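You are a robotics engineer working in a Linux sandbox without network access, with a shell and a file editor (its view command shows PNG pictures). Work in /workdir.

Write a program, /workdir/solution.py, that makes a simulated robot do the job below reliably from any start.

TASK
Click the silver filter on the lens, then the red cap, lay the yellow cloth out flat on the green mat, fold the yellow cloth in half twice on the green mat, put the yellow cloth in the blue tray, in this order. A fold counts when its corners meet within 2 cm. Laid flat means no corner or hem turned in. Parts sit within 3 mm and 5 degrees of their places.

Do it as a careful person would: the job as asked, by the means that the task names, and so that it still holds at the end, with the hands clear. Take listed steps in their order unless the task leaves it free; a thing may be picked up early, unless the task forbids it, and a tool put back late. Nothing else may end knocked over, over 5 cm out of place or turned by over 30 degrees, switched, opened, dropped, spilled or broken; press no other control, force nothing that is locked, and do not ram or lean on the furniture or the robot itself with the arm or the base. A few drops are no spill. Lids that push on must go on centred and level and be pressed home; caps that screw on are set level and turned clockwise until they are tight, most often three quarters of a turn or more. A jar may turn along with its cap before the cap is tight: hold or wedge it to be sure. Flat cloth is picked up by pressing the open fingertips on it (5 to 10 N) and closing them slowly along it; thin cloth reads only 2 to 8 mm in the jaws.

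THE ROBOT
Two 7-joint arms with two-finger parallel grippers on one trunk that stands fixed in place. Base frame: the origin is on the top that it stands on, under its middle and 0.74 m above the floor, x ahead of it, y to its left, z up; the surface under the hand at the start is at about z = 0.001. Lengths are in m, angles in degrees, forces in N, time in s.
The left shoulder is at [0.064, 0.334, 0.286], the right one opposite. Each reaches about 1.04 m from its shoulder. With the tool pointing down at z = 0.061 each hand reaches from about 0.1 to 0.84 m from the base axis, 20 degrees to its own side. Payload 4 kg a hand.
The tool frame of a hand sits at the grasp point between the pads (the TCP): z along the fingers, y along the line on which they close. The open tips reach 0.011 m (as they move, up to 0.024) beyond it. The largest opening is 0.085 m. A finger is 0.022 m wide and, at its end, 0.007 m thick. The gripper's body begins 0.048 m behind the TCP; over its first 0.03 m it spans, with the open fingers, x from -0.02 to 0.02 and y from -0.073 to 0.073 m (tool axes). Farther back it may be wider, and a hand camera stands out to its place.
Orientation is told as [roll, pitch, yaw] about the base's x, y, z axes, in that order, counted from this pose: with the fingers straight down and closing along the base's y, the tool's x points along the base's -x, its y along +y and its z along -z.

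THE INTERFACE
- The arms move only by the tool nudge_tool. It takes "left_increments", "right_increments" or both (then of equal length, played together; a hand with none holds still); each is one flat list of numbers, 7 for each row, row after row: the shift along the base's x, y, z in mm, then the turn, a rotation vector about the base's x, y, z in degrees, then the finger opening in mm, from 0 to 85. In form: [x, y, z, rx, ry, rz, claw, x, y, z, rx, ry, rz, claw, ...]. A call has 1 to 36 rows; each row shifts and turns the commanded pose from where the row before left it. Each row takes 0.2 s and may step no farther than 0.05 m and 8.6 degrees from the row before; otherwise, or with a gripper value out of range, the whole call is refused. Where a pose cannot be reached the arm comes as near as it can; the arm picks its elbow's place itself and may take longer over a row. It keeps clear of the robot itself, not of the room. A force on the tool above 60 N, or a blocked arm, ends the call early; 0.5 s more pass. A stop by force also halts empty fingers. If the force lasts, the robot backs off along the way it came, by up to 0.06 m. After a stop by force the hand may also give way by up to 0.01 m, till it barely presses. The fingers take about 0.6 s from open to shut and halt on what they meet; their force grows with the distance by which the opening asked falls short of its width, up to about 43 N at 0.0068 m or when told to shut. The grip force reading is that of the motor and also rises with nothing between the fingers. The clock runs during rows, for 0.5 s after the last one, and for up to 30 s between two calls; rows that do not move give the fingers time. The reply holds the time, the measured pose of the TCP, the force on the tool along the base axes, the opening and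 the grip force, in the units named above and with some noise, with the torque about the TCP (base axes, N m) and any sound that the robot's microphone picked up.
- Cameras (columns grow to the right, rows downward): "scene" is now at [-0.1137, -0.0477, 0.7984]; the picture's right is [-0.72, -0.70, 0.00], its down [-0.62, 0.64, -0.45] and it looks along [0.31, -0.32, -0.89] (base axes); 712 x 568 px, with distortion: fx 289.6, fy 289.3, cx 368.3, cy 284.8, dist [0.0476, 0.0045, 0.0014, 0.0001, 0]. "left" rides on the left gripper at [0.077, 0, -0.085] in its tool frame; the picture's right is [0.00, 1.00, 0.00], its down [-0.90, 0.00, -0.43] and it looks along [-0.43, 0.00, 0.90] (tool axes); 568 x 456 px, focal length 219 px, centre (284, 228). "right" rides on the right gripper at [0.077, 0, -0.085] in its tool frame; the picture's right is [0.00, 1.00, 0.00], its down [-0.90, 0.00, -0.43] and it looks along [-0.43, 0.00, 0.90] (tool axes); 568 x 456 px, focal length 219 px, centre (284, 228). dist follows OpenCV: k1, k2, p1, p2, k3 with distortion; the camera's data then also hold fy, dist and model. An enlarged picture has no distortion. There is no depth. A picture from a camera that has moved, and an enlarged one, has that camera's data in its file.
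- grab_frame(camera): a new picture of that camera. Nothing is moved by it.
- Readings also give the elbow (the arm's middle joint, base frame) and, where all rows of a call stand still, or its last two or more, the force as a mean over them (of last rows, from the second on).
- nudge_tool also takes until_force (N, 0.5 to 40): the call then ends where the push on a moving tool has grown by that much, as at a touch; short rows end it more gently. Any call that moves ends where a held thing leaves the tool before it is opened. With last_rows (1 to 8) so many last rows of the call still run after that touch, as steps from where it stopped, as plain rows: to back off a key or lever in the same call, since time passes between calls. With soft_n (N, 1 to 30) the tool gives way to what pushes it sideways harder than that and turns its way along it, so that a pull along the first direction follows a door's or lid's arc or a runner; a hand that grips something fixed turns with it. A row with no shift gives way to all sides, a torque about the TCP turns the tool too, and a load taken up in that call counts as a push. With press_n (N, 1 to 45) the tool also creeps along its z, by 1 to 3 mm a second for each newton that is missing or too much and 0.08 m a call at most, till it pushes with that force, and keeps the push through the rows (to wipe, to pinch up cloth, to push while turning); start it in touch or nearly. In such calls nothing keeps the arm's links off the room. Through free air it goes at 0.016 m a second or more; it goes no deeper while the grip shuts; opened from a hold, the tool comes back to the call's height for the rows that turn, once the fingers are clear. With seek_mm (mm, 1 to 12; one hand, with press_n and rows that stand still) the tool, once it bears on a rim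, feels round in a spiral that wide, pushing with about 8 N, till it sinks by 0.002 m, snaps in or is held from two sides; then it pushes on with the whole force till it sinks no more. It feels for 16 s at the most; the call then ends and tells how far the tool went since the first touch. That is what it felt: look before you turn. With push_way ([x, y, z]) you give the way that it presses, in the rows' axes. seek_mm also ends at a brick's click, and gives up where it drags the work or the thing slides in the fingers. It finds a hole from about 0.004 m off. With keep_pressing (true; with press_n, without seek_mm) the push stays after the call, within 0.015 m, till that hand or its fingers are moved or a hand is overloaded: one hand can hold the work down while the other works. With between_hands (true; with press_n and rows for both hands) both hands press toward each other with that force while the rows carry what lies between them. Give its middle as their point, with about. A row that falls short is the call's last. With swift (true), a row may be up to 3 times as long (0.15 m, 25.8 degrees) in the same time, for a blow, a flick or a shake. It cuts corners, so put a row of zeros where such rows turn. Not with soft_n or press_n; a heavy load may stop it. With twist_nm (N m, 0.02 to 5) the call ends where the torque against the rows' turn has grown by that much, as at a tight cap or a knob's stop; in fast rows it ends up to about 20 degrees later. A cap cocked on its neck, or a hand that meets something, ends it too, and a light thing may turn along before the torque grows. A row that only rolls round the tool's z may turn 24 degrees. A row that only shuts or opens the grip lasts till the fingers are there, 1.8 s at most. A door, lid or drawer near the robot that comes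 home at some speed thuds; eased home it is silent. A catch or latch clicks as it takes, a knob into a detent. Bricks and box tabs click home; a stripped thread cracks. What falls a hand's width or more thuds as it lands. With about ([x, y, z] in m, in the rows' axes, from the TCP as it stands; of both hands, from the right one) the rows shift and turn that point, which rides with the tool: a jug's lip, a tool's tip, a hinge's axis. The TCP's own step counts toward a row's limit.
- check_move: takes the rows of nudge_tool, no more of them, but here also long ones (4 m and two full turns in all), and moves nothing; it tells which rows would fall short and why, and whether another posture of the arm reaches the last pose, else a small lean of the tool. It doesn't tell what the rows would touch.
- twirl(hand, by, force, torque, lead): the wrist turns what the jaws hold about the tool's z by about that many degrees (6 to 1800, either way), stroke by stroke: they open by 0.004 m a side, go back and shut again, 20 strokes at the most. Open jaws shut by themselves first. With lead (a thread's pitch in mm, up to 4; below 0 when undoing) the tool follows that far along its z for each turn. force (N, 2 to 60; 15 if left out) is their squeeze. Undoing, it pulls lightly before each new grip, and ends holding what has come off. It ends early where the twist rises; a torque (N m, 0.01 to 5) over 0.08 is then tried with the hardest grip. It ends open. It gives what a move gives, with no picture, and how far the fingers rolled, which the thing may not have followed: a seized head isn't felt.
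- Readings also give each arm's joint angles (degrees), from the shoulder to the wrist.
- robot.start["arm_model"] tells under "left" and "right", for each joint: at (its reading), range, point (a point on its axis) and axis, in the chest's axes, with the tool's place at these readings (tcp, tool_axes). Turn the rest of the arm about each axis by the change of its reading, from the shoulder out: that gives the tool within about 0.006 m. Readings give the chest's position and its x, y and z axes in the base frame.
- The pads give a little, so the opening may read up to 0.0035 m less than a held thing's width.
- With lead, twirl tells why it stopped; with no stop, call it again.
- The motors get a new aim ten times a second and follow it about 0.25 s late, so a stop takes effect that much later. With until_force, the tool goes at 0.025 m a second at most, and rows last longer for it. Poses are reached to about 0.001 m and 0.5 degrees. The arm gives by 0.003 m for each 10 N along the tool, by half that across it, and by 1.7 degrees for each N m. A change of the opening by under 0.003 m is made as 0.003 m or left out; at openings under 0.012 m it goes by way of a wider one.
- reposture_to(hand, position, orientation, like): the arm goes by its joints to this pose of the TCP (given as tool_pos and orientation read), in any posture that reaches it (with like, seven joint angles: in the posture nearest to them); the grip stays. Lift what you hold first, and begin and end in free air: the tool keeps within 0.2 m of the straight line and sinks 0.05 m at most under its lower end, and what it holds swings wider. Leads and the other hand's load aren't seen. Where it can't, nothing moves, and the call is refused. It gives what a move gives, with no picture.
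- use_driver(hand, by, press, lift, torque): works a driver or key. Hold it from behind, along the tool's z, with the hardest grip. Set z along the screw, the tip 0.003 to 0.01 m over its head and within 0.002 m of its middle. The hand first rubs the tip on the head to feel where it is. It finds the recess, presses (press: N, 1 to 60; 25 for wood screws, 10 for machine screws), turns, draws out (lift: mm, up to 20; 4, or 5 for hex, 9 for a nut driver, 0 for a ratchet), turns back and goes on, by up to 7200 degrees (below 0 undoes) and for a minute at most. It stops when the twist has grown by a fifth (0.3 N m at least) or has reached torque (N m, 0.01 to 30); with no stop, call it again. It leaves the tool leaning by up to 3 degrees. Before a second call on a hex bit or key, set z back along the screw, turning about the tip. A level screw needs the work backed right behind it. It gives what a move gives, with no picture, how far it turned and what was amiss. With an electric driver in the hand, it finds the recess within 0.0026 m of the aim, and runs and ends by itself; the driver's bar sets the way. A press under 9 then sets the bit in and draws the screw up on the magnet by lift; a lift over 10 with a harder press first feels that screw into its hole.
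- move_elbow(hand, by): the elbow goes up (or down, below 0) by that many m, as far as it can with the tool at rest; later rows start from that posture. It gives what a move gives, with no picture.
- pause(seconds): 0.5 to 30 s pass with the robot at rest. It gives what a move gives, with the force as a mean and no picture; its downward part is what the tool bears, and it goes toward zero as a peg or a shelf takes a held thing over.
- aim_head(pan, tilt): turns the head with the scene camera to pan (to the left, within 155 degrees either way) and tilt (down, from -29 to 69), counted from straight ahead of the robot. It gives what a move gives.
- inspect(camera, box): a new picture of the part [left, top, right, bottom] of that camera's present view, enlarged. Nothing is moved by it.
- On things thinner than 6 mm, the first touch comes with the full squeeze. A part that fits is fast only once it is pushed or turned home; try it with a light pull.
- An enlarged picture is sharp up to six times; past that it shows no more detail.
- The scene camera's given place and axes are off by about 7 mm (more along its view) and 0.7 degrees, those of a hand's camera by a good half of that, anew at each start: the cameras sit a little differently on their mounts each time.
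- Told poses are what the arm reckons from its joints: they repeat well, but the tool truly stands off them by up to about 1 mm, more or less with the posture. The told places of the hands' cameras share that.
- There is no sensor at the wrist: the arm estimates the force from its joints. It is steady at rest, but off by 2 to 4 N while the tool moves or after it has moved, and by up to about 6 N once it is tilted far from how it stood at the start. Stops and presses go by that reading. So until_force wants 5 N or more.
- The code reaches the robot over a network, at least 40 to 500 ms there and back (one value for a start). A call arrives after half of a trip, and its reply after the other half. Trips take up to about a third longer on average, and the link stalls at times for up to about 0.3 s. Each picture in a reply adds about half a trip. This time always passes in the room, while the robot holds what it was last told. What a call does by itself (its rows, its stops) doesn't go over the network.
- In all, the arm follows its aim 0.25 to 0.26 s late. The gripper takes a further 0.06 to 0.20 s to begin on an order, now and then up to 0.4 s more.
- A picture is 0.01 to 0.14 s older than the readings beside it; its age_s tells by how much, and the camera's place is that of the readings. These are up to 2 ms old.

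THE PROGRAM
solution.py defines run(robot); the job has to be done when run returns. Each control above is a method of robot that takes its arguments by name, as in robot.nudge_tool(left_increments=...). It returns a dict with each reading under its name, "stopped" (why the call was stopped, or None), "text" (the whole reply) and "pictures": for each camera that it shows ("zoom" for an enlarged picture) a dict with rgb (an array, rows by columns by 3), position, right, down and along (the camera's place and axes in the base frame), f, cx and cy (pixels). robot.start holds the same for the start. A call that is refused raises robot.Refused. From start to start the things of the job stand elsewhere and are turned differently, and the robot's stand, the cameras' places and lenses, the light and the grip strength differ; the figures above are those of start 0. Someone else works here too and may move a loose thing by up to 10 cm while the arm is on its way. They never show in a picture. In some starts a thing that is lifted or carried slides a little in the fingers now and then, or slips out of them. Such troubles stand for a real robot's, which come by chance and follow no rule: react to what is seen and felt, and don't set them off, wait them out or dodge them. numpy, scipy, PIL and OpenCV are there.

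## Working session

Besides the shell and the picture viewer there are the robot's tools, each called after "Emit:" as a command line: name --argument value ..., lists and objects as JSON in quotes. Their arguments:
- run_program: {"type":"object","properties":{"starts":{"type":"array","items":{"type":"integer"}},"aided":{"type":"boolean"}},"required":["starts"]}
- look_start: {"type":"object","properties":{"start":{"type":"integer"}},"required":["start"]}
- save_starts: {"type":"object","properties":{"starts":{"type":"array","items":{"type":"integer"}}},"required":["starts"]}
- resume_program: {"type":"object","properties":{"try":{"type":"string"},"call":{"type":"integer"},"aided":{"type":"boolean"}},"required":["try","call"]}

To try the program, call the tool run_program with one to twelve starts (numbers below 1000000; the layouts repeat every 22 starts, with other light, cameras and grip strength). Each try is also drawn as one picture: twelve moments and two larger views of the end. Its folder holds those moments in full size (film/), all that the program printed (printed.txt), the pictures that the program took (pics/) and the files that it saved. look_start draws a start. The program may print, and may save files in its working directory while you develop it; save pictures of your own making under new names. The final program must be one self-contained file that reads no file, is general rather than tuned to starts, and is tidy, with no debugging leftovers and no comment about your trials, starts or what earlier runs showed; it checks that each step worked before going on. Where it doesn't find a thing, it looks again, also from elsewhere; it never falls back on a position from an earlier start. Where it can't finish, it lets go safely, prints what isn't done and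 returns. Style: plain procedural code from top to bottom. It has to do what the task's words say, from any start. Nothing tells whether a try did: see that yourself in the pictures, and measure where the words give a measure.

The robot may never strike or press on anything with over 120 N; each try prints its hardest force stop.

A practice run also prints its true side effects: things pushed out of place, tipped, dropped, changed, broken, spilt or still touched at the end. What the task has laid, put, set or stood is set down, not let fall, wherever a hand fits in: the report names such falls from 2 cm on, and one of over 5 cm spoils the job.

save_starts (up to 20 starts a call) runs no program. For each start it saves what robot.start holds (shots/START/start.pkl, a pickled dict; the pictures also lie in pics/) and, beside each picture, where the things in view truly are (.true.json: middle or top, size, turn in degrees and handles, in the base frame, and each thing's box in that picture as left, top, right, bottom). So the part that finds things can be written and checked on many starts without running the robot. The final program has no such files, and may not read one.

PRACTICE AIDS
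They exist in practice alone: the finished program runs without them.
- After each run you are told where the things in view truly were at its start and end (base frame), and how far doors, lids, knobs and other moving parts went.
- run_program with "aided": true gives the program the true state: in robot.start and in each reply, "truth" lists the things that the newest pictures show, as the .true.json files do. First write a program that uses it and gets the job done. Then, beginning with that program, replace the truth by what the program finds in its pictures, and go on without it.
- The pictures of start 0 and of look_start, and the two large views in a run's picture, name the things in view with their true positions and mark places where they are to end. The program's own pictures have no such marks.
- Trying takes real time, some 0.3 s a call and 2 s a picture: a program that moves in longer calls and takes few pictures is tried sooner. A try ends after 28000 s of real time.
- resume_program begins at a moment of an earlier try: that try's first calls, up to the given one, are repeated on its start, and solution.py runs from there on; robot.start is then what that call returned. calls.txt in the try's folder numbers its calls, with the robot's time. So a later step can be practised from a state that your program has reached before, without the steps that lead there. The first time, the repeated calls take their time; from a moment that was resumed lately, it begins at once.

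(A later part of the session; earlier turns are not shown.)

```bash
cd /workdir; cat src/e_cloth.py | head -420
```

```text
# ---------------------------------------------------------------- holding the cloth

VARIANT = 'T'
LAYER = 0.85      # the cloth's thickness under the fingertips, in mm
NO_WAY = np.zeros(2)


def surroundings():
    """What the hands must not meet while they work on the mat and over the tray."""
    points = bench['clutter']
    points = points[(outside(bench['mat'], points[:, :2]) > 0.02) & (outside(bench['tray'], points[:, :2]) > 0.02)]
    stack = column([*bench['lens'], 0], [*bench['lens'], STACK_TOP['cap']], 0.025)
    behind_tray = bench['tray'][1] + np.sign(bench['tray'][1] - bench['mat'][1]) * (bench['tray'][4] / 2 + 0.03)
    wall = np.mgrid[-0.2:0.6:0.015, 0:1, 0:0.6:0.015].reshape(3, -1).T + [0, behind_tray, 0]
    return cKDTree(np.vstack([robot_surfaces(), points, stack, wall]))


def plan_pinches(spots, later=()):
    """A cost and poses for pinching at each hand's spot: a place, the way that the jaws close, and its slack in degrees.

    `later` lists goals, as for `guide`, whose yaws count from these poses."""
    obstacles = surroundings()
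    options = {}
    for hand, (place, inward, slack) in spots.items():
        found = []
        for off in np.arange(-slack, slack + 1, 10):
            for yaw in (heading(inward) + off + 90, heading(inward) + off - 90):
                poses = [wound(hand, [*place, 0.002, yaw, *(lean * unit(yaw))]) for lean in range(-36, 37, 3)]
                costs = [crowding(hand, [pose, at_height(pose, 0.1)], obstacles) + (length(pose[4:]) / 20) ** 2 for pose in poses]
                best = np.argmin(costs)
                extra = (off / 30) ** 2 + ((poses[best][3] - azimuth(hand, poses[best]) - 180) / 180) ** 8
                for goal in later:
                    wanted = {hand: np.array([*goal[hand][:3], poses[best][3] + goal[hand][3], 0, 0])}
                    there = eased(wanted, wanted, obstacles)[hand]
                    extra += crowding(hand, [there], obstacles) + (length(there - wanted[hand]) / 30) ** 2
                found += [(costs[i] + extra, poses[i]) for i in range(best % 2, len(poses), 2)]
        options[hand] = sorted(found, key=lambda option: option[0])[:20]
    choices = [dict(zip(spots, choice)) for choice in product(*options.values())]
    plans = [{hand: pose for hand, (_, pose) in choice.items()} for choice in choices]
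    costs = [sum(cost for cost, _ in choice.values()) + 3 * np.sum(strains(plan, obstacles) ** 2) for choice, plan in zip(choices, plans)]
    return min(costs), plans[np.argmin(costs)]


def hem_spot(outline, place, across, bite):
    """The spot for taking all layers of the hem at this place: `bite` inside it, the way that `across` leads."""
    offsets = outline - place
    under_fingers = (np.abs(offsets @ unit(heading(across) + 90)) < 0.012) & (np.abs(offsets @ across) < 0.04)
    return place + (min(offsets[under_fingers] @ across, default=0) + bite) * across, across, 0


def jaw_way(pose, inward, width, layers=0):
    """Poses that shut the jaws step by step on the pose, the inner finger standing still on the cloth.

    The hand tilts so that the outer finger scrapes along the mat, under the lowest layer."""
    widths = [*np.linspace(width, 12, int(np.ceil((width - 12) / 7)) + 1), 0]
    tilts = np.degrees(np.arcsin(layers * LAYER / (np.maximum(widths, 12) + 7)))
    return [gripping(pose + [*(-inward * width / 2000), -tip_shortfall(width), 0, *(tilt * inward)], width)
            for width, tilt in zip(widths, tilts)]


def holds_cloth(hand, least=0.001):
    return opening[hand] == 0 and least < readings[hand + '_gripper_width'] < 0.025


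def apart(poses):
    """The poses, drawn away from each other if the hands would be close."""
    if len(poses) < 2:
        return poses
    between = (poses['left'] - poses['right'])[:2]
    extra = max(0.3 - length(between), 0) / 2 * direction(between)
    return {'right': shifted(poses['right'], -extra), 'left': shifted(poses['left'], extra)}


def hover(poses):
    """Brings the hands over their poses, and makes sure that the cloth still lies as it did."""
    for hand in HANDS:
        if hand not in poses or hand == 'left' and len(poses) == 2:
            park(hand)
    high = apart({hand: backed_off(pose, 0.17) for hand, pose in poses.items()})
    for hand, pose in eased(high, high, surroundings()).items():
        rise(hand)
        swing(hand, pose)
    move({hand: [gripping(backed_off(pose, 0.07), 48)] for hand, pose in poses.items()})
    if cloth_has_moved():
        raise Trouble('the cloth has been moved')


def pinch(poses, inwards, width, layers=1):
    """Presses the open fingertips on the cloth and closes them along it; a hand that misses tries again, harder."""
    hover(poses)
    hands = list(poses)
    for attempt in range(3):
        ways = {hand: jaw_way(shifted(poses[hand], z=0.002 + 0.001 * layers), inwards[hand], width, layers) for hand in hands}
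        move({hand: [way[0] + [0, 0, z, 0, 0, 0, 0] for z in (0.03, 0.012, 0.006, 0)] for hand, way in ways.items()})
        move({hand: way[:1] * 3 + way + way[-1:] for hand, way in ways.items()},
             press_n=8 + layers + 2 * attempt, push_way=[0, 0, -1])
        hands = [hand for hand in hands if not holds_cloth(hand, 0.0018)]
        if not hands:
            return
        let_go({hand: inwards[hand] for hand in hands}, width, 0.02, press_n=4, push_way=[0, 0, -1])
    raise Trouble('the fingers did not catch the cloth')


def let_go(inwards, width=46, lift=0.08, **options):
    ways = {hand: jaw_way(where(hand), inward, width)[::-1] for hand, inward in inwards.items()}
    move({hand: way[:1] * 3 + way + way[-1:] for hand, way in ways.items()}, **options)
    guide([{hand: shifted(where(hand), z=lift)[:4] for hand in inwards}], 0.04)


def guide(goals, step=0.016, **options):
    """Takes the hands through the goals: for each hand its fingertips' place, its yaw and, if given, its opening."""
    obstacles = surroundings()
    poses = {hand: where(hand) for hand in goals[0]}
    last, ways = dict(poses), {hand: [] for hand in poses}
    for goal in goals:
        ends = {hand: np.array([*goal[hand][:4], 0, 0], float) for hand in goal}
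        count = int(max(length((ends[hand] - last[hand])[:3]) for hand in goal) / 0.06) + 1
        for part in np.arange(1, count + 1) / count:
            wanted = {hand: (last[hand] + part * (ends[hand] - last[hand])) * [1, 1, 1, 1, 0, 0] for hand in goal}
            poses = eased(wanted, poses, obstacles)
            for hand in ways:
                ways[hand].append(np.append(poses[hand], goal[hand][4:]))
        last = ends
    return move(ways, step, **options)


def carry(goals, step=0.016, **options):
    if not (guide(goals, step, **options) or options) or not all(holds_cloth(hand) for hand in goals[0]):
        raise Trouble('the cloth has slipped from the fingers')


def abreast(middle, z, half, yaws, *width):
    """A goal for both hands, the left one `half` from the middle and the right one opposite."""
    return {hand: [*(middle + sign * half), z, yaws[hand], *width] for hand, sign in zip(HANDS, (-1, 1))}


def held_line():
    """The middle between the hands, the way from there to the left one, and their yaws."""
    right, left = (where(hand) for hand in HANDS)
    return (right[:2] + left[:2]) / 2, (left[:2] - right[:2]) / 2, {'right': right[3], 'left': left[3]}


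def clear_hands():
    """Both hands rise, and the left one draws back toward its side."""
    poses = {hand: at_height(where(hand), max(where(hand)[2], 0.18)) for hand in HANDS}
    aside = {'right': poses['right'], 'left': shifted(poses['left'], (0, np.clip(0.1 - poses['left'][1], 0, 0.15)))}
    guide([{hand: pose[:4] for hand, pose in goal.items()} for goal in (poses, aside)], 0.04)


def put_cloth_down():
    """After a mishap: the hands set down what they still hold, from high up on a slant, so that it does not heap."""
    holding = [hand for hand in HANDS if holds_cloth(hand)]
    if holding and where(holding[0])[2] > 0.09:
        middle, half, yaws = held_line()
        across = unit(heading(half) + 90)
        to_centre = np.array([bench['far'] - SIDE / 2, bench['lane']]) - middle
        guide([abreast(middle + (across @ to_centre + np.copysign(0.12, across @ to_centre)) * across, 0.04, half, yaws)])
    if holding:
        move({hand: [at_height(where(hand), 0.015)] for hand in holding}, 0.02, until_force=10)
    move({hand: [gripping(where(hand), max(opening[hand], 40))] for hand in HANDS})
    clear_hands()


# ---------------------------------------------------------------- laying the cloth flat

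NEAREST = 0.074      # how near to the camera mast the cloth can hang
# The held hem's way, as distance ahead and height: the cloth comes to hang free, and the mat combs its other hem forward.
COMBING = [(-0.15, 0.2), (0, 0.34), (-0.005, 0.29), (-0.09, 0.247), (-0.233, 0.17)]


def choose_workplace():
    """Where the cloth is to lie: its far hem, and its middle along y, straight ahead of what stands on the mat."""
    mat = bench['mat']
    lane = min((0.0, FOOT['right'][1], FOOT['left'][1]), key=lambda y: abs(y - mat[1]))
    edge = mat[0] + mat[3] / 2
    room = (mat[4] - SIDE) / 2 - 0.03
    away = np.sign(mat[1] - bench['lens'][1])
    lane = away * max(away * lane, away * bench['lens'][1] + SIDE / 2 + 0.08)
    bench.update(lane=np.clip(lane, mat[1] - room, mat[1] + room), far=np.clip(NEAREST + SIDE, edge - 0.02, edge - 0.005))


def tip_pairs(outline, spent):
    """Pairs of tips for the right and the left hand, those first that look most like the ends of one hem.

    With each comes whether it is the clean far hem of a cloth that lies well open. Pairs near `spent` places rank lower."""
    pairs = []
    for right, left in permutations(tips_of(outline), 2):
        across = left[0] - right[0]
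        turn, span = wrapped(90 - heading(across)), length(across)
        if span > 0.16 and abs(turn) < 100:
            far = area_of(outline) > 0.55 and abs(turn) < 45 and unit(-turn) @ (right[0] - outline.mean(axis=0)) > 0.06
            ready = far and 0.315 < span < 0.365 and all(
                tip[3] and abs(wrapped(heading(tip[1]) + turn - way)) < 22 for tip, way in ((right, 135), (left, 225)))
            cost = (((span - 0.34) / (0.03 if span > 0.34 else 0.05)) ** 2 + (turn / 70) ** 2 - 4 * far - 3 * ready
                    + sum((max(tip[2] - 90, 0) / 17) ** 2 - 3 * tip[3] for tip in (right, left))
                    + 4 * max(sum(np.linalg.norm(places - [right[0], left[0]], axis=1).max() < 0.09 for places in spent) - 1, 0))
            pairs.append((cost, {'right': right, 'left': left}, ready))
    return [pair[1:] for pair in sorted(pairs, key=lambda pair: pair[0])]


def grip_at(hand, outline, tip, toward):
    """How the hand takes the cloth at a tip: a clean corner by the hem that leads `toward` the other hand, else from above.

    Gives the spot, and how much of the hem the grip gives up."""
    place, inward, _, clean = tip
    along, across = sorted((unit(heading(inward) + bend) for bend in (45, -45)), key=lambda hem: -hem @ toward)
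    grips = [(hem_spot(outline, place + 0.028 * along, across, 0.032), 0.028)] if clean else []
    grips += [((place + 0.036 * inward, inward, 0), 0.02)] if VARIANT == 'T' else []
    grips += [((place + depth * inward, inward, 40), 0.7 * depth + 0.002) for depth in (0.038, 0.07, 0.095)]
    return next((grip for grip in grips if plan_pinches({hand: grip[0]})[0] < 4), grips[-1])


def hem_ways(spots):
    """The way into the cloth for each hand that takes a hem; a spot with slack is pinched from above."""
    return {hand: NO_WAY if slack else inward for hand, (_, inward, slack) in spots.items()}


def squared(angle, line):
    """The angle, turned by the least amount that lays it along a line of this heading."""
    return angle + wrapped(2 * (line - angle)) / 2


def lay_along(track, outline, tips):
    """Takes the cloth at two tips, stretches it and carries it through the track's x and z; tells whether they were in reach."""
    across = direction(tips['left'][0] - tips['right'][0])
    spots, turns, taut = {}, {}, SIDE
    for hand, sign in zip(HANDS, (1, -1)):
        spots[hand], inset = grip_at(hand, outline, tips[hand], sign * across)
        turns[hand] = wrapped(90 - squared(heading(across), heading(spots[hand][1]) + 90))
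        taut -= inset

    def goals(width, yaws):
        return [abreast(np.array([x, bench['lane']]), z, np.array([0, width / 2]), yaws) for x, z in track]

    cost, poses = plan_pinches(spots, goals(taut, turns)[1::len(track) - 2])
    if cost > 20:
        return False
    pinch(poses, hem_ways(spots), 44)
    middle, half, yaws = held_line()
    carry([abreast(middle, 0.08, half, yaws)])
    if length(half) < taut / 2:
        carry([abreast(middle, 0.08, direction(half) * taut / 2, yaws)], 0.003, until_force=7)
    carry(goals(2 * length(held_line()[1]) - 0.004, {hand: squared(yaws[hand] + turns[hand], 90) for hand in HANDS}))
    return True


def open_further(outline, spent, laid_out, from_above):
    """Lifts the cloth by two tips till it hangs free and lays it down again; tells whether it was laid out for good.

    A cloth that is ready for it, and was not just laid out, is laid away from the robot. Else it is laid toward the robot,
    on a way that is shallow at first, so that the mat combs the two free corners out to the far side."""
    far, near = bench['far'], max(bench['far'] - SIDE, NEAREST)
    away = [(0.3, 0.3), (near, 0.36), (near, 0.335), (far - 0.045, 0.04), (far - 0.025, 0.012), (far - 0.025, 0.005)]
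    toward = [(far + 0.015 + ahead, z) for ahead, z in COMBING] + [(max(far - 0.315, 0.125), 0.015)]
    for tips, ready in tip_pairs(outline, spent[-7:])[:6]:
        if from_above and not ready:
            tips = {hand: (*tip[:3], False) for hand, tip in tips.items()}
        spent.append(np.array([tips[hand][0] for hand in HANDS]))
        if ready and not laid_out and lay_along(away, outline, tips):
            spent.clear()
            let_go(dict.fromkeys(HANDS, unit(180)))
            return True
        if lay_along(toward, outline, tips):
            spent[-1:] = [np.array([where(hand)[:2] for hand in HANDS])] * 2
            let_go(dict.fromkeys(HANDS, NO_WAY), 48, press_n=4, push_way=[0, 0, -1])
            return False
        spent.pop()
    return untwist(outline)


def untwist(outline):
    """One hand lifts the cloth by a tip till it hangs free, and draws it across the mat."""
    away = np.sign(bench['mat'][1] - bench['lens'][1])
    hand = min(HANDS, key=lambda hand: abs(bench['mat'][1] + 0.15 * away - FOOT[hand][1]))
    for tip in sorted(tips_of(outline), key=lambda tip: tip[2] - 40 * tip[3]):
        spots = {hand: grip_at(hand, outline, tip, tip[1])[0]}
        cost, poses = plan_pinches(spots)
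        if cost < 10:
            pinch(poses, hem_ways(spots), 44)
            start = where(hand)
            track = [(0, 0.48), (-0.17, 0.48), (-0.17, 0.43), (-0.04, 0.35), (0.14, 0.21), (0.22, 0.015)]
            goals = [at_height(start, 0.1)[:4]]
            for aside, z in track:
                pose = placed(at_height(start, z), (bench['far'] - 0.17, bench['mat'][1] + away * aside))
                goals.append([*pose[:3], azimuth(hand, pose) + np.clip(start[3] - azimuth(hand, start), 60, 300)])
            carry([{hand: goal} for goal in goals], 0.02)
            let_go({hand: NO_WAY}, 48, press_n=4, push_way=[0, 0, -1])
            return False
    raise Trouble("the cloth's corners are out of reach")


# ---------------------------------------------------------------- folding

def follow(origin, way, steps):
    """Goals that take the held hem, square to `way`, through steps of distance ahead, height and, if given, opening."""
    _, half, yaws = held_line()
    half = length(half) * direction(half - (half @ way) * way)
    yaws = {hand: squared(yaw, heading(half)) for hand, yaw in yaws.items()}
    return [abreast(origin + ahead * way, z, half, yaws, *width) for ahead, z, *width in steps]


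def fold_back(origin, way, span, overhang, again):
    """With the free half laid out toward `origin`: lays the held hem back over it, corner on corner, and pats it down.

    `overhang` is how far the held hem will reach beyond the fingers; `again` is the way to lay the free half anew."""
    across = unit(squared(heading(held_line()[1]), heading(way) + 90))
    for tries_left in reversed(range(4)):
        carry(follow(origin, way, [(-0.225, 0.135), (-0.15, 0.105)]))
        (right, right_flaw), (left, left_flaw) = (see_corner(hand, origin + sign * span / 2 * across, way + sign * across)
                                                  for hand, sign in zip(HANDS, (-1, 1)))
        hem = left - right
        flaw = max(right_flaw, left_flaw, span - length(hem), abs(hem @ way) / 2)
        if flaw < 0.02 - 0.002 * tries_left or not tries_left:
            break
        carry(follow(origin, way, again))

    way = direction(way - (way @ direction(hem)) * direction(hem))
    landing = right + hem / 2 - overhang * way
    carry(follow(landing, way, [(-0.07, 0.085), (-0.015, 0.03), (0, 0.016)]))
    let_go(dict.fromkeys(HANDS, -way), lift=0.025)
    guide(follow(landing, way, [(0.012, z, 6) for z in (0.035, 0.035, 0.035, 0.016, 0.004, 0.004, 0.04)]), 0.006)
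    clear_hands()


def fold_once(outline):
    """Lifts the cloth by its far hem, lays the free half down with its hem at the far side, and the held half back over it."""
    origin = np.array([min(bench['far'] - 0.005, 0.445), bench['lane']])
    right, left = quadrangle(outline)[1:3]
    tips = {hand: (corner, unit(heading(left - right) + bend), 90, True) for hand, corner, bend in zip(HANDS, (right, left), (45, 135))}
    if not lay_along([(origin[0] + ahead, z) for ahead, z in COMBING], outline, tips):
        raise Trouble("the cloth's corners are out of reach")
    fold_back(origin, unit(0), SIDE, 0.024, [(-0.1, 0.3)] + COMBING[1:])


def fold_again(outline):
    """Folds the strip by its end away from the tray. The other end is rolled over on the mat, so that its layers do not part."""
    side = np.sign(bench['lane'] - bench['tray'][1])
    near, far = quadrangle(outline)[[3, 2] if side > 0 else [0, 1]]
    origin, span, along = (near + far) / 2, length(far - near), direction(far - near)
    way = side * unit(heading(along) + 90)
    spots = {hand: hem_spot(outline, origin + sign * 0.06 * along, -way, 0.046) for hand, sign in zip(HANDS, (-1, 1))}
    cost, poses = plan_pinches(spots)
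    if cost > 40:
        raise Trouble("the cloth's corners are out of reach")
    pinch(poses, hem_ways(spots), 54, 2)
    rolling = [(0.06, 0.293), (-0.015, 0.295), (-0.1, 0.278), (-0.25, 0.18)]
    carry(follow(origin, way, [(-0.08, 0.03), (-0.15, 0.2)] + rolling))
    fold_back(origin, way, span, 0.03, [(-0.13, 0.345), (-0.1, 0.3)] + rolling)


# ---------------------------------------------------------------- into the tray

def drag_track(start, pointing, tray, hand):
    """Goals that draw the folded cloth by a corner along a diagonal of the tray; the hand turns as the cloth does."""
    toward = np.sign(tray[1] - start[1])
    if tray[0] + 0.18 < bench['far']:
        way = [(0.13, -0.13), (-0.069, 0.069)]
    else:      # No room beyond the tray: the cloth comes in from the near side.
        way = [(-0.1, -0.16), (-0.1, -0.05), (0.056, 0.078)]
    corners = [start] + [tray[:2] + x * unit(tray[2]) + toward * y * unit(tray[2] + 90) for x, y in way]
    end = corners[-1]
    goals, turn, tail = [], 0.0, start - 0.155 * pointing
    for place in np.vstack([np.linspace(a, b, int(length(b - a) / 0.04) + 2)[1:] for a, b in zip(corners, corners[1:])]):
        turn += wrapped(heading(place - tail) - heading(pointing))
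        pointing = direction(place - tail)
        tail = place - 0.155 * pointing
        goals.append({hand: [*place, min(0.055, 0.02 + length(place - start) / 5, 0.012 + length(place - end) * 0.6), turn]})
    return goals


def lies_in_tray():
    tray, pic = see_tray()
    outline = cloth_outline([pic], tray[:2], TRAY_RIM_Z)
    return outline is not None and outside(tray, outline).max() < 0.002


def into_tray(outline):
    """Pinches the tip where the two folds cross and draws the cloth over the rim, so that its layers stay on each other."""
    tray = see_tray()[0]
    hand = min(HANDS, key=lambda hand: abs(length(tray[:2] - FOOT[hand]) - 0.55))
    tip, *beside = quadrangle(outline)[[0, 1, 3] if tray[1] < bench['lane'] else [3, 2, 0]]
    inward = direction(sum(direction(corner - tip) for corner in beside))
    place = tip + 0.024 * inward
    goals = drag_track(place, -inward, tray, hand)
    cost, poses = plan_pinches({hand: (place, unit(heading(inward) + 90), 0)}, goals[2::4] + goals[-1:])
    if cost > 40:
        raise Trouble('the cloth or the tray is out of reach')
    pinch(poses, {hand: NO_WAY}, 85)
    if length(where(other(hand))[:2] - tray[:2]) < 0.3:
        swing(other(hand), PARKED[other(hand)] + [0.29, 0, 0.12, 0, 30, 0])
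    yaw = where(hand)[3]
    carry([{hand: [*goal[hand][:3], yaw + goal[hand][3]]} for goal in goals], 0.02)
    # The fingers let go, and pat the tip's ridge flat.
    x, y, _, yaw = where(hand)[:4]
    steps = [(3, 0), (3, 12), (3, 30), (50, 30), (50, 6), (50, 6), (50, 6), (5, 6), (60, 6)]
    guide([{hand: [x, y, TRAY_FLOOR_Z + z / 1000, yaw, width]} for z, width in steps], 0.009)
```

```bash
cd /workdir; cat src/b_camera.py src/f_main.py
```

```text
# ---------------------------------------------------------------- cameras

MAT_Z = 0.002
mounts = {name: np.zeros(6) for name in ('scene',) + HANDS}


def picture(name, aim=None, zoom=1.0):
    """A new picture of a camera, enlarged round the point `aim` if one is given."""
    if aim is None:
        return dict(robot.grab_frame(camera=name)['pictures'][name], name=name)
    pose = where(name)
    axes = tool_axes(pose)
    x, y, z = axes.T @ (np.asarray(aim) - pose[:3]) + [-0.077, 0, 0.085 + TCP_TO_TIP]
    size = np.array([568, 456])
    middle = size / 2 + 219 * np.array([y, -0.9 * x - 0.43 * z]) / max(0.9 * z - 0.43 * x, 0.01)
    corner = np.clip(middle - size / zoom / 2, 0, size - size / zoom)
    box = [int(v) for v in (*corner, *(corner + size / zoom))]
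    return dict(robot.inspect(camera=name, box=box)['pictures']['zoom'], name=name)


def camera_pose(pic, mount=None):
    """Place and axes of the camera, corrected for how it really sits on its mount."""
    mount = mounts[pic['name']] if mount is None else mount
    axes = np.column_stack([pic['right'], pic['down'], pic['along']])
    return pic['position'] + axes @ mount[:3], axes @ Rotation.from_rotvec(mount[3:]).as_matrix()


def radial_stretch(pic, flat):
    k1, k2 = pic.get('dist', (0, 0))[:2]
    r2 = np.sum(flat ** 2, axis=-1, keepdims=True)
    return 1 + k1 * r2 + k2 * r2 ** 2


def to_pixels(pic, points):
    place, axes = camera_pose(pic)
    seen = (np.asarray(points) - place) @ axes
    flat = np.clip(seen[..., :2] / np.maximum(seen[..., 2:], 1e-3), -3, 3)
    return flat * radial_stretch(pic, flat) * pic['f'] + [pic['cx'], pic['cy']] - 0.5


def to_plane(pic, pixels, z, mount=None):
    """Where the rays of these pixels meet the level plane at height z."""
    bent = (np.asarray(pixels) + 0.5 - [pic['cx'], pic['cy']]) / pic['f']
    flat = bent
    for _ in range(5 if 'dist' in pic else 0):
        flat = bent / radial_stretch(pic, flat)
    place, axes = camera_pose(pic, mount)
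    rays = flat @ axes[:, :2].T + axes[:, 2]
    return place[:2] + rays[..., :2] * (z - place[2]) / np.minimum(rays[..., 2:], -1e-3)


def sample(pic, points, image=None):
    """Colours (or another image's values) at a grid of points; black where the picture ends."""
    pixels = to_pixels(pic, points).astype(np.float32)
    return cv2.remap(pic['rgb'] if image is None else image, pixels[..., 0], pixels[..., 1], cv2.INTER_LINEAR)


def in_view(pic, points):
    """Whether the points lie in the picture, clear of the camera's own open gripper."""
    pixels = to_pixels(pic, points)
    inside = np.all((pixels > 1) & (pixels < np.array(pic['rgb'].shape[1::-1]) - 2), axis=-1)
    sideways, downward = np.moveaxis((pixels - [pic['cx'], pic['cy']]) / pic['f'], -1, 0)
    return inside & ((pic['name'] == 'scene') | (downward < np.where(np.abs(sideways) < 0.34, 0.66, 0.15)))


def grid(middle, half, cell, z):
    """Points of a level square; a cell's [column, row] counts along [x, y]."""
    steps = np.arange(-round(half / cell), round(half / cell) + 1) * cell
    x, y = np.meshgrid(middle[0] + steps, middle[1] + steps)
    return np.dstack([x, y, np.full_like(x, z)])


def channels(rgb):
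    return [channel.astype(np.float32) + 1 for channel in np.moveaxis(rgb, -1, 0)]


def is_green(rgb):
    r, g, b = channels(rgb)
    return (g > 1.12 * r) & (g > 1.04 * b) & (g > 35)


def is_yellow(rgb):
    r, g, b = channels(rgb)
    glaring = (g > 215) & (r > 0.88 * g) & (g - b > 0.8 * (r - b)) & (b < 0.82 * g)
    return glaring | (2 * g - r - b > 0.2 * g) & (r > 0.93 * g) & (b < 0.66 * g) & (g > 25)


def is_blue(rgb):
    r, g, b = channels(rgb)
    return (b > 1.45 * r) & (b > 1.15 * g) & (b > 35)


def is_red(rgb):
    r, g, b = channels(rgb)
    return (r > 1.6 * g) & (g < 1.28 * b) & (r > 90)


def is_wood(rgb):
    r, g, b = channels(rgb)
    return (r > 1.1 * g) & (r < 1.6 * g) & (g > 1.12 * b) & (2 * g - r - b < 0.18 * g) & (r > 70)


def is_bare(rgb):
    return is_wood(rgb) | is_green(rgb) | is_yellow(rgb)


def cleaned(mask, size):
    return cv2.morphologyEx(mask.astype(np.uint8), cv2.MORPH_OPEN, np.ones((size, size), np.uint8))


def largest_part(mask):
    count, labels, stats, _ = cv2.connectedComponentsWithStats(mask)
    return (labels == 1 + np.argmax(stats[1:, cv2.CC_STAT_AREA])).astype(np.uint8) if count > 1 else mask


# ---------------------------------------------------------------- mat, tray and the cameras' mounts

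def rectangle_around(points):
    """The smallest rectangle round the points: [x, y, turn within 45 degrees, length along x, along y]."""
    (x, y), (a, b), turn = cv2.minAreaRect(np.float32(points))
    quarters = round(turn / 90)
    return np.array([x, y, turn - 90 * quarters, *((b, a) if quarters % 2 else (a, b))])


def outside(rectangle, points):
    """How far the points lie outside the rectangle; negative inside."""
    offset = np.asarray(points) - rectangle[:2]
    along = np.abs(offset @ unit(rectangle[2])) - rectangle[3] / 2
    across = np.abs(offset @ unit(rectangle[2] + 90)) - rectangle[4] / 2
    return np.maximum(along, across)


def rough_mat(pics):
    points = grid((0.25, 0), 1.0, 0.004, MAT_Z)
    views = [sample(pic, points) for pic in pics]
    green = cleaned(np.any([is_green(view) for view in views], axis=0), 7)
    yellow = cleaned(np.any([is_yellow(view) for view in views], axis=0), 7)
    green &= largest_part(cv2.dilate(green | yellow, np.ones((9, 9), np.uint8)))
    return rectangle_around(points[green > 0][:, :2]) if green.sum() > 4000 else None


def mat_edge_pixels(pic):
    """Pixels, to a fraction, at which the green of the mat meets the wood."""
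    rgb = cv2.GaussianBlur(pic['rgb'], (0, 0), 0.8)
    r, g, b = channels(rgb)
    greenness = g - r
    green, wood = cleaned(is_green(rgb), 3) > 0, cleaned(is_wood(rgb), 3) > 0
    found = []
    for step in ((0, 1), (0, -1), (1, 0), (-1, 0)):
        def ahead(image, count):
            return np.roll(image, (-count * step[0], -count * step[1]), axis=(0, 1))
        level = (ahead(greenness, -3) + ahead(greenness, 4)) / 2
        here, there = greenness - level, ahead(greenness, 1) - level
        edge = ahead(green, -3) & ahead(wood, 4) & (here >= 0) & (there < 0)
        rows, columns = np.nonzero(edge[5:-5, 5:-5])
        part = (here / np.maximum(here - there, 1e-3))[rows + 5, columns + 5]
        found.append(np.column_stack([columns + 5 + step[1] * part, rows + 5 + step[0] * part]))
    return np.vstack(found)[::3]


def calibrate(pics, mat):
    """Finds the mounts, and the mat, for which all pictures agree on the mat's edges."""
    edges = [mat_edge_pixels(pic) for pic in pics]
    spread = np.concatenate([[0.007] * 3 + [0.012] * 3] + [[0.004] * 3 + [0.007] * 3] * 2)

    def misses(values, pic, pixels):
        mount = values[5:].reshape(3, 6)[list(mounts).index(pic['name'])]
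        return outside(values[:5], to_plane(pic, pixels, MAT_Z, mount))

    values = np.concatenate([mat, *mounts.values()])
    for gate in (0.04, 0.012, 0.003):
        kept = [(pic, edge[np.abs(misses(values, pic, edge)) < gate]) for pic, edge in zip(pics, edges)]

        def errors(values):
            edge_errors = [misses(values, pic, edge) * (0.3 if 'dist' in pic else 1) for pic, edge in kept]
            return np.concatenate(edge_errors + [0.001 * values[5:] / spread])
        scale = np.concatenate([[0.005, 0.005, 1, 0.005, 0.005], spread])
        values = least_squares(errors, values, loss='soft_l1', f_scale=gate / 4, x_scale=scale, max_nfev=15).x
    mounts.update(zip(mounts, values[5:].reshape(3, 6)))
    return values[:5]


# ---------------------------------------------------------------- the job

def fit_part(name):
    shunned = []
    for tries_left in reversed(range(7)):
        try:
            return click_on(name, shunned)
        except (Trouble, robot.Refused):
            if not tries_left:
                raise
            for hand in HANDS:
                rise(hand)
            survey()


def put_cloth_away(left_to_do):
    """Looks at the cloth and does what comes next, till it lies folded in the tray."""
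    bench['tray'] = find_tray()
    choose_workplace()
    folds, laid_out = 0, False       # what the cloth should have had done to it by now
    spent, tangled = [], 0
    for round_ in range(24):
        try:
            outline = see_cloth()
            if folds == 2 and lies_folded(outline, 2):
                left_to_do[:] = STEPS[4:]
                into_tray(outline)
                if lies_in_tray():
                    return
            elif folds and lies_folded(outline, 1):
                folds = 2
                fold_again(outline)
            elif lies_flat(outline, 0.035 + 0.002 * round_):
                left_to_do[:], folds, laid_out = STEPS[3:], 1, False
                fold_once(outline)
            else:
                left_to_do[:], folds = STEPS[2:], 0
                tangled = tangled + 1 if area_of(outline) < 0.4 else 0
                laid_out = untwist(outline) if tangled % 4 == 2 else open_further(outline, spent, laid_out, round_ % 3 == 0)
        except (Trouble, robot.Refused):
            laid_out = False
            put_cloth_down()
    raise Trouble('too many tries with the cloth')


STEPS = ['click the filter on the lens', 'click the cap on', 'lay the cloth flat', 'fold the cloth twice',
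         'put the cloth in the tray']


def run(the_robot):
    global robot
    robot = the_robot
    note(robot.start)
    opening.update(dict.fromkeys(HANDS, 85))
    left_to_do = list(STEPS)
    try:
        survey()
        for name in ('filter', 'cap'):
            fit_part(name)
            left_to_do.pop(0)
        put_cloth_away(left_to_do)
    except (Trouble, robot.Refused) as trouble:
        print(f'Stopped, as {trouble}. Not done: {"; ".join(left_to_do)}.')
    for hand in HANDS:
        rise(hand)
```

```bash
cd /workdir; cat src/c_parts.py
```

```text
# ---------------------------------------------------------------- finding the lens, the filter and the cap

SIZE = {'lens': (0.023, 0.066), 'filter': (0.025, 0.022), 'cap': (0.025, 0.014)}      # radius, height
RIMS = {      # radius, depth under the top, and the arc that shows well, counted from the side away from the camera
    'lens': [(0.0212, 0, -90, 90)],
    'filter': [(0.0185, 0, -180, 180), (0.0213, 0, -70, 70)],
    'cap': [(0.025, 0, -104, 104), (0.025, 0.014, 112, 248)]}


def likeness(name, pic, places, top):
    """From 0 to 1: how well this picture shows the part at each of the places, with its top at this height."""
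    radius, height = SIZE[name]
    around = np.array([unit(angle) for angle in range(0, 360, 30)])
    far = (places - pic['position'][:2]) @ around.T > 0

    def ring(size, z):
        points = np.dstack([places[:, None] + size * around, np.broadcast_to(z, far.shape)])
        return sample(pic, points)
    outline = np.where(far, top, 0.0)
    outer, inner = ring(radius + 0.009, outline), ring(radius - 0.008, np.where(far, top, top - height))
    light = np.median(outer.sum(axis=2), axis=1)[:, None]
    if name == 'cap':
        score = is_red(inner).mean(axis=1) * (1 - is_red(outer).mean(axis=1))
    elif name == 'lens':
        glass = ring(0.011, top).astype(float)
        tint = np.minimum(0.5 + (glass[..., 2] > 1.1 * glass[..., 0]).mean(axis=1), 1)
        score = (inner.sum(axis=2) < 0.5 * light).mean(axis=1) * tint * is_bare(outer).mean(axis=1)
    else:
        glass, rim = ring(0.011, top).astype(float), ring(radius - 0.003, top).astype(float)
        silver = (rim[..., 2] > 0.62 * rim[..., 0]) & (rim.sum(axis=2) > 0.85 * light) & ~is_green(rim)
        score = (glass.sum(axis=2) < 0.7 * light).mean(axis=1) * silver.mean(axis=1) * is_bare(outer).mean(axis=1)
    return score * in_view(pic, np.column_stack([places, np.full(len(places), top)]))


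def find_part(name, pics, near=(0.2, -0.1), within=0.6, top=None):
    """The place where the pictures show the part, or None."""
    top = SIZE[name][1] if top is None else top
    points = grid(near, within, 0.0025, top)
    blobs = 0
    for pic in pics:
        view = sample(pic, points)
        odd = np.float32(is_red(view) if name == 'cap' else ~is_bare(view) | (view.sum(axis=2) < 260))
        blobs += (cv2.blur(odd, (11, 11)) > 0.6) & (cv2.blur(odd, (41, 41)) < 0.65) & in_view(pic, points)
    places = points[blobs >= min(2, len(pics))][:32000, :2]
    if len(places) == 0:
        return None
    score = np.sort([likeness(name, pic, places, top) for pic in pics], axis=0)[-3:].mean(axis=0)
    best = (score > 0.9 * score.max()) & (np.linalg.norm(places - places[np.argmax(score)], axis=1) < 0.015)
    return places[best].mean(axis=0) if score.max() > 0.55 else None


def rim_centre(name, pic, near):
    """The exact middle of a part's top, near this point, or None; the rim's size tells how far away it is."""
    cell, half = 0.00025, 0.04
    view = cv2.GaussianBlur(np.sqrt(sample(pic, grid(near, half, cell, near[2])).astype(np.float32)), (0, 0), 1.6)
    slopes = np.gradient(view, axis=(1, 0))
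    camera = camera_pose(pic)[0]
    away = near - camera
    rim = np.array([[*unit(heading(away) + angle), radius, depth]
                    for radius, depth, first, last in RIMS[name] for angle in np.arange(first + 2, last, 4)])
    outward = rim[:, :2]
    marks = (away[:2] + rim[:, 2:3] * outward) * away[2] / (away[2] - rim[:, 3:]) - away[:2]

    best = np.array([0.0, 0.0, 1.0])      # shift along x and y, and scale
    for steps, step in (((16, 16, 4), (6e-4, 6e-4, 0.02)), ((4, 4, 5), (2e-4, 2e-4, 0.005)), ((3, 3, 4), (6e-5, 6e-5, 0.0012))):
        tries = best + np.mgrid[[slice(-n, n + 1) for n in steps]].reshape(3, -1).T * step
        cells = np.float32((tries[:, None, :2] + tries[:, None, 2:] * marks + half) / cell)
        across = sum(cv2.remap(slope, cells, None, cv2.INTER_CUBIC) * part[:, None] for slope, part in zip(slopes, outward.T))
        edges = np.linalg.norm(across, axis=2)
        pick = np.argmax(np.sqrt(edges).mean(axis=1))
        best = tries[pick]
    if np.mean(edges[pick] > 0.15) < 0.75:
        return None
    return camera + (near + [best[0], best[1], 0] - camera) / best[2]


# ---------------------------------------------------------------- keeping clear

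HAND_BALLS = np.array([      # x, y, z from the fingertips in the tool's axes, and radius
    [0, 0.04, -0.018, 0.012], [0, -0.04, -0.018, 0.012], [0, 0.046, -0.048, 0.014], [0, -0.046, -0.048, 0.014],
    [0, 0.052, -0.09, 0.02], [0, -0.052, -0.09, 0.02], [0, 0, -0.105, 0.036], [0, 0, -0.15, 0.042],
    [0, 0, -0.2, 0.046], [0, 0, -0.26, 0.046], [0, 0, -0.33, 0.048],
    [0.078, 0, -0.125, 0.028], [0.045, 0, -0.2, 0.045], [-0.034, 0, -0.128, 0.028]])


def column(bottom, top, radius):
    around = radius * np.array([[*unit(angle), 0] for angle in range(0, 360, 15)])
    return np.vstack([middle + around for middle in np.linspace(bottom, top, int(length(np.subtract(top, bottom)) / 0.01) + 1)])


def robot_surfaces():
    """Points on the camera mast and on the arms' feet."""
    plate = np.mgrid[-0.11:0.075:20j, -0.026:0.026:6j, 0.087:0.107:3j].reshape(3, -1).T
    feet = [column([*foot, 0], [*foot, 0.33], 0.048) for foot in FOOT.values()]
    return np.vstack([column([0, 0, 0], [0, 0, 0.045], 0.052), column([0, 0, 0.05], [0, 0, 0.08], 0.04), plate,
                      column([0, 0, 0.11], [-0.1, 0, 0.75], 0.022), *feet])


def clutter(pics):
    """Points that may be filled by things on the bench: no picture sees the bare bench through them."""
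    ground = grid((0.25, 0), 1.0, 0.01, 0)
    filled, found = ground[..., 0] > 0.02, []
    for z in np.arange(0.015, 0.14, 0.02):
        points = ground + z * UP
        filled &= ~np.any([is_bare(sample(pic, points)) & in_view(pic, points) for pic in pics], axis=0)
        found.append(points[filled])
    return np.vstack(found)


def strains(poses, obstacles):
    """For the hands' poses: numbers that grow as joints near their limits, and arms near obstacles or each other."""
    balls, found = [], []
    for hand, pose in poses.items():
        shoulder, elbow, wrist, excess = arm_points(hand, pose)
        outer = np.vstack([np.column_stack([pose[:3] + HAND_BALLS[:, :3] @ tool_axes(pose).T, HAND_BALLS[:, 3]]),
                           np.linspace([*wrist, 0.046], [*elbow, 0.05], 6)])
        gaps = obstacles.query(outer[:, :3], distance_upper_bound=0.1)[0] - outer[:, 3]
        found += [excess, np.maximum(1 - gaps / 0.03, 0) ** 1.5]
        balls.append(np.vstack([outer, np.linspace([*elbow, 0.05], [*shoulder, 0.05], 7)[1:]]))
    if len(balls) == 2:
        a, b = balls
        gaps = np.linalg.norm(a[:, None, :3] - b[:, :3], axis=2) - a[:, 3:] - b[:, 3]
        found.append(np.maximum(1 - gaps.min(axis=1) / 0.045, 0) ** 1.5)
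    return np.concatenate(found)


def crowding(hand, poses, obstacles):
    return sum(np.sum(strains({hand: pose}, obstacles) ** 2) for pose in poses)


def eased(wanted, before, obstacles):
    """The wanted poses, leant and turned no more than the joints and the room ask, and close to the poses before."""
    def with_change(change):
        return {hand: wanted[hand] + [0, 0, 0, *part] for hand, part in zip(wanted, change.reshape(-1, 3))}

    start = np.concatenate([[0, *(before[hand] - wanted[hand])[4:]] for hand in wanted])

    def errors(step):
        return np.concatenate([(start + step) / 25, step / 40, strains(with_change(start + step), obstacles)])
    return with_change(start + least_squares(errors, 0 * start, x_scale=10, xtol=1e-3, ftol=1e-3, max_nfev=30).x)


# ---------------------------------------------------------------- looking round

bench = {}      # the last look round: its pictures, the mat and the clutter; later also the lens
PARKED = {'right': np.array([0.36, -0.45, 0.3, 180, 0, 0]), 'left': np.array([0.33, 0.28, 0.33, 90, 0, 0])}


def set_opening(hand, width):
    move({hand: [gripping(where(hand), width)]})


def rise(hand, z=0.18):
    """Straight up, if the hand is lower than z."""
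    pose = where(hand)
    if pose[2] < z - 0.005:
        move({hand: [at_height(pose, z)]})


def park(hand):
    rise(hand)
    if length(where(hand)[:3] - PARKED[hand][:3]) > 0.02:
        swing(hand, PARKED[hand])


def overhead(hand, place, yaw, z=0.3):
    """A picture of the open hand's camera, looking almost straight down on this place."""
    rise(hand)
    if opening[hand] < 85:
        set_opening(hand, 85)
    swing(hand, wound(hand, [*place, z, yaw, *(-20 * unit(yaw))]))
    return picture(hand)


def survey():
    """Looks over the whole bench with all three cameras."""
    park('left')
    pics = [overhead('right', (0.3, y), yaw) for y, yaw in ((-0.1, 90), (-0.42, 90), (-0.42, 270), (-0.12, 270))]
    park('right')
    pics.append(picture('scene'))
    pics += [overhead('left', (0.3, y), yaw, 0.27) for y, yaw in ((-0.18, 90), (-0.18, 180), (-0.03, 250))]
    park('left')
    mat = rough_mat(pics)
    if mat is None:
        raise Trouble('the green mat is not in view')
    bench.update(mat=calibrate(pics, mat), clutter=clutter(pics), pics=pics)


# ---------------------------------------------------------------- clicking the parts on

STACK_TOP = {'lens': 0.066, 'filter': 0.078, 'cap': 0.082}      # height of the lens with the parts on it
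BELOW = {'filter': 'lens', 'cap': 'filter'}
JAWS = 68


def backed_off(pose, back, aside=0.0):
    """The pose drawn back along the fingers and, by `aside`, away from the camera's side."""
    axes = tool_axes(pose)
    return pose - [*(back * axes[:, 2] + aside * axes[:, 0]), 0, 0, 0]


def placed(pose, place):
    return np.array([*place[:2], *pose[2:]])


def plan_carry(part, lens, shunned):
    """The hand, and its poses at the part and on the lens, that keep best clear; both lean alike, so the part stays level.

    `part` and `lens` are the fingertips' places; `shunned` lists yaws at which the hand did not get down to the part."""
    cap = find_part('cap', bench['pics'])
    points = np.vstack([bench['clutter'], column([*lens[:2], 0], lens + 0.01 * UP, 0.025)]
                       + ([] if cap is None else [column([*cap, 0], [*cap, SIZE['cap'][1]], 0.025)]))

    def obstacles(place):
        return cKDTree(np.vstack([robot_surfaces(), points[np.linalg.norm(points[:, :2] - place[:2], axis=1) > 0.04]]))

    def options(hand, place, lean, aside, tree):
        tip = place + 0.011 * abs(np.sin(np.radians(lean))) * UP
        poses = [wound(hand, [*tip, yaw, *(lean * unit(yaw))]) for yaw in range(0, 360, 15)]
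        costs = [crowding(hand, [pose, backed_off(pose, 0.08, aside), at_height(pose, 0.18)], tree) for pose in poses]
        return [(cost, pose) for cost, pose in zip(costs, poses) if cost < 4]

    at_part, at_lens = obstacles(part), obstacles(lens)
    plans = []
    for hand in HANDS:
        for lean in range(-20, 21, 4):
            puts = options(hand, lens, lean, 0.03, at_lens)
            for pick_cost, pick in options(hand, part, lean, 0.0, at_part):
                pick_cost += 3 * sum(abs(unit(pick[3]) @ unit(yaw)) > 0.85 for yaw in shunned)
                for put_cost, put in puts:
                    twist = abs(put[3] - azimuth(hand, put) - pick[3] + azimuth(hand, pick))
                    cost = pick_cost + put_cost + (lean / 20) ** 2 + (twist / 150) ** 2 + 0.15 * (hand == 'left')
                    plans.append((cost, hand, pick, put))
    plans = sorted(plans, key=lambda plan: plan[0])[:60]
    on_the_way = [cost + crowding(hand, np.linspace(at_height(pick, 0.14), at_height(put, 0.14), 6)[1:-1], at_lens)
                  for cost, hand, pick, put in plans]
    if min(on_the_way, default=np.inf) > 8:
        raise Trouble('the part is out of reach')
    return plans[np.argmin(on_the_way)][1:]


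def press_down(hand, force, rows):
    """Presses straight down for a while; tells whether something snapped in."""
    play({hand: [[0, 0, 0, 0, 0, 0, opening[hand]]] * rows}, press_n=force, push_way=[0, 0, -1])
    return 'snap' in readings['text']


def look_at(name, hand, near):
    return rim_centre(name, picture(hand, near, 3), np.array(near))


def holds_part(hand):
    return 0.042 < readings[hand + '_gripper_width'] < 0.056


def lower_gently(hand, pose):
    move({hand: [shifted(pose, z=0.03)]})
    move({hand: [pose]}, step=0.005, until_force=10)


def locate_parts(name):
    """The middles of the tops of this part and of the one that it goes on, from the last look round."""
    below, pics = BELOW[name], bench['pics']
    lens = bench['lens'] if 'lens' in bench else find_part(below, pics, top=STACK_TOP[below])
    part = find_part(name, pics)
    if part is not None and lens is not None:
        return np.append(part, SIZE[name][1] + MAT_Z * (outside(bench['mat'], part) < 0)), np.append(lens, STACK_TOP[below])
    part = find_part(name, pics, top=STACK_TOP[name] + 0.003)
    if part is None:
        raise Trouble(f'the {name} or the lens is not in view')
    return np.append(part, STACK_TOP[name] + 0.003), np.append(part, STACK_TOP[below])


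def click_on(name, shunned):
    height = SIZE[name][1] - 0.001
    part, lens = locate_parts(name)
    bench.pop('lens', None)
    hand, pick, put = plan_carry(part - height * UP, np.append(lens[:2], STACK_TOP[name] - height), shunned)
    park(other(hand))
    rise(hand)
    swing(hand, at_height(pick, 0.18))

    move({hand: [gripping(backed_off(pick, 0.08), JAWS)]})
    part = look_at(name, hand, part)
    if part is None:
        raise Trouble(f'the {name} is no longer where it was')
    pick = placed(pick, part)
    lower_gently(hand, pick)
    set_opening(hand, 0)
    grip_to_top = part[2] - where(hand)[2]
    if not holds_part(hand):
        if where(hand)[2] > pick[2] + 0.006:
            shunned.append(pick[3])
        set_opening(hand, JAWS)
        raise Trouble(f'the fingers missed the {name}')

    over = backed_off(put, 0.08, 0.03)
    move({hand: [at_height(pick, 0.14), at_height(over, 0.14), over]}, step=0.025)
    held = look_at(name, hand, where(hand)[:3] + grip_to_top * UP) if holds_part(hand) else None
    lens = look_at(BELOW[name], hand, lens)
    if held is None or lens is None:
        if holds_part(hand):
            move({hand: [at_height(over, 0.14), at_height(pick, 0.14)]}, step=0.025)
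            lower_gently(hand, shifted(pick, z=-0.001))
        set_opening(hand, JAWS)
        raise Trouble(f'the {name} has slipped or the lens has moved')
    put = shifted(where(hand), (lens - held)[:2], lens[2] - held[2] + SIZE[name][1])
    move({hand: [shifted(put, z=0.025), shifted(put, z=0.004)]}, step=0.015)
    snapped = press_down(hand, 24, 10)
    set_opening(hand, JAWS)

    put = placed(at_height(put, STACK_TOP[name]), lens)
    for presses in range(5):
        move({hand: [backed_off(put, 0.07)]})
        top = look_at(name, hand, put[:3])
        if top is None or length((top - lens)[:2]) > 0.0035:
            raise Trouble(f'the {name} is not centred on the lens')
        if snapped:
            bench['lens'] = top[:2]
            return
        if presses == 4:
            raise Trouble(f'the {name} has not clicked home')
        low_corner = 0.008 * np.clip(put[4:] @ unit(put[3]) / 3, -1, 1) * unit(put[3])
        move({hand: [gripping(shifted(placed(put, top), low_corner, z), 36) for z in (0.04, 0.012)]})
        snapped = press_down(hand, 32, 12) or abs(where(hand)[2] - STACK_TOP[name]) < 0.003
        move({hand: [gripping(shifted(put, z=0.02), 36), gripping(shifted(put, z=0.03), JAWS)]})
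```

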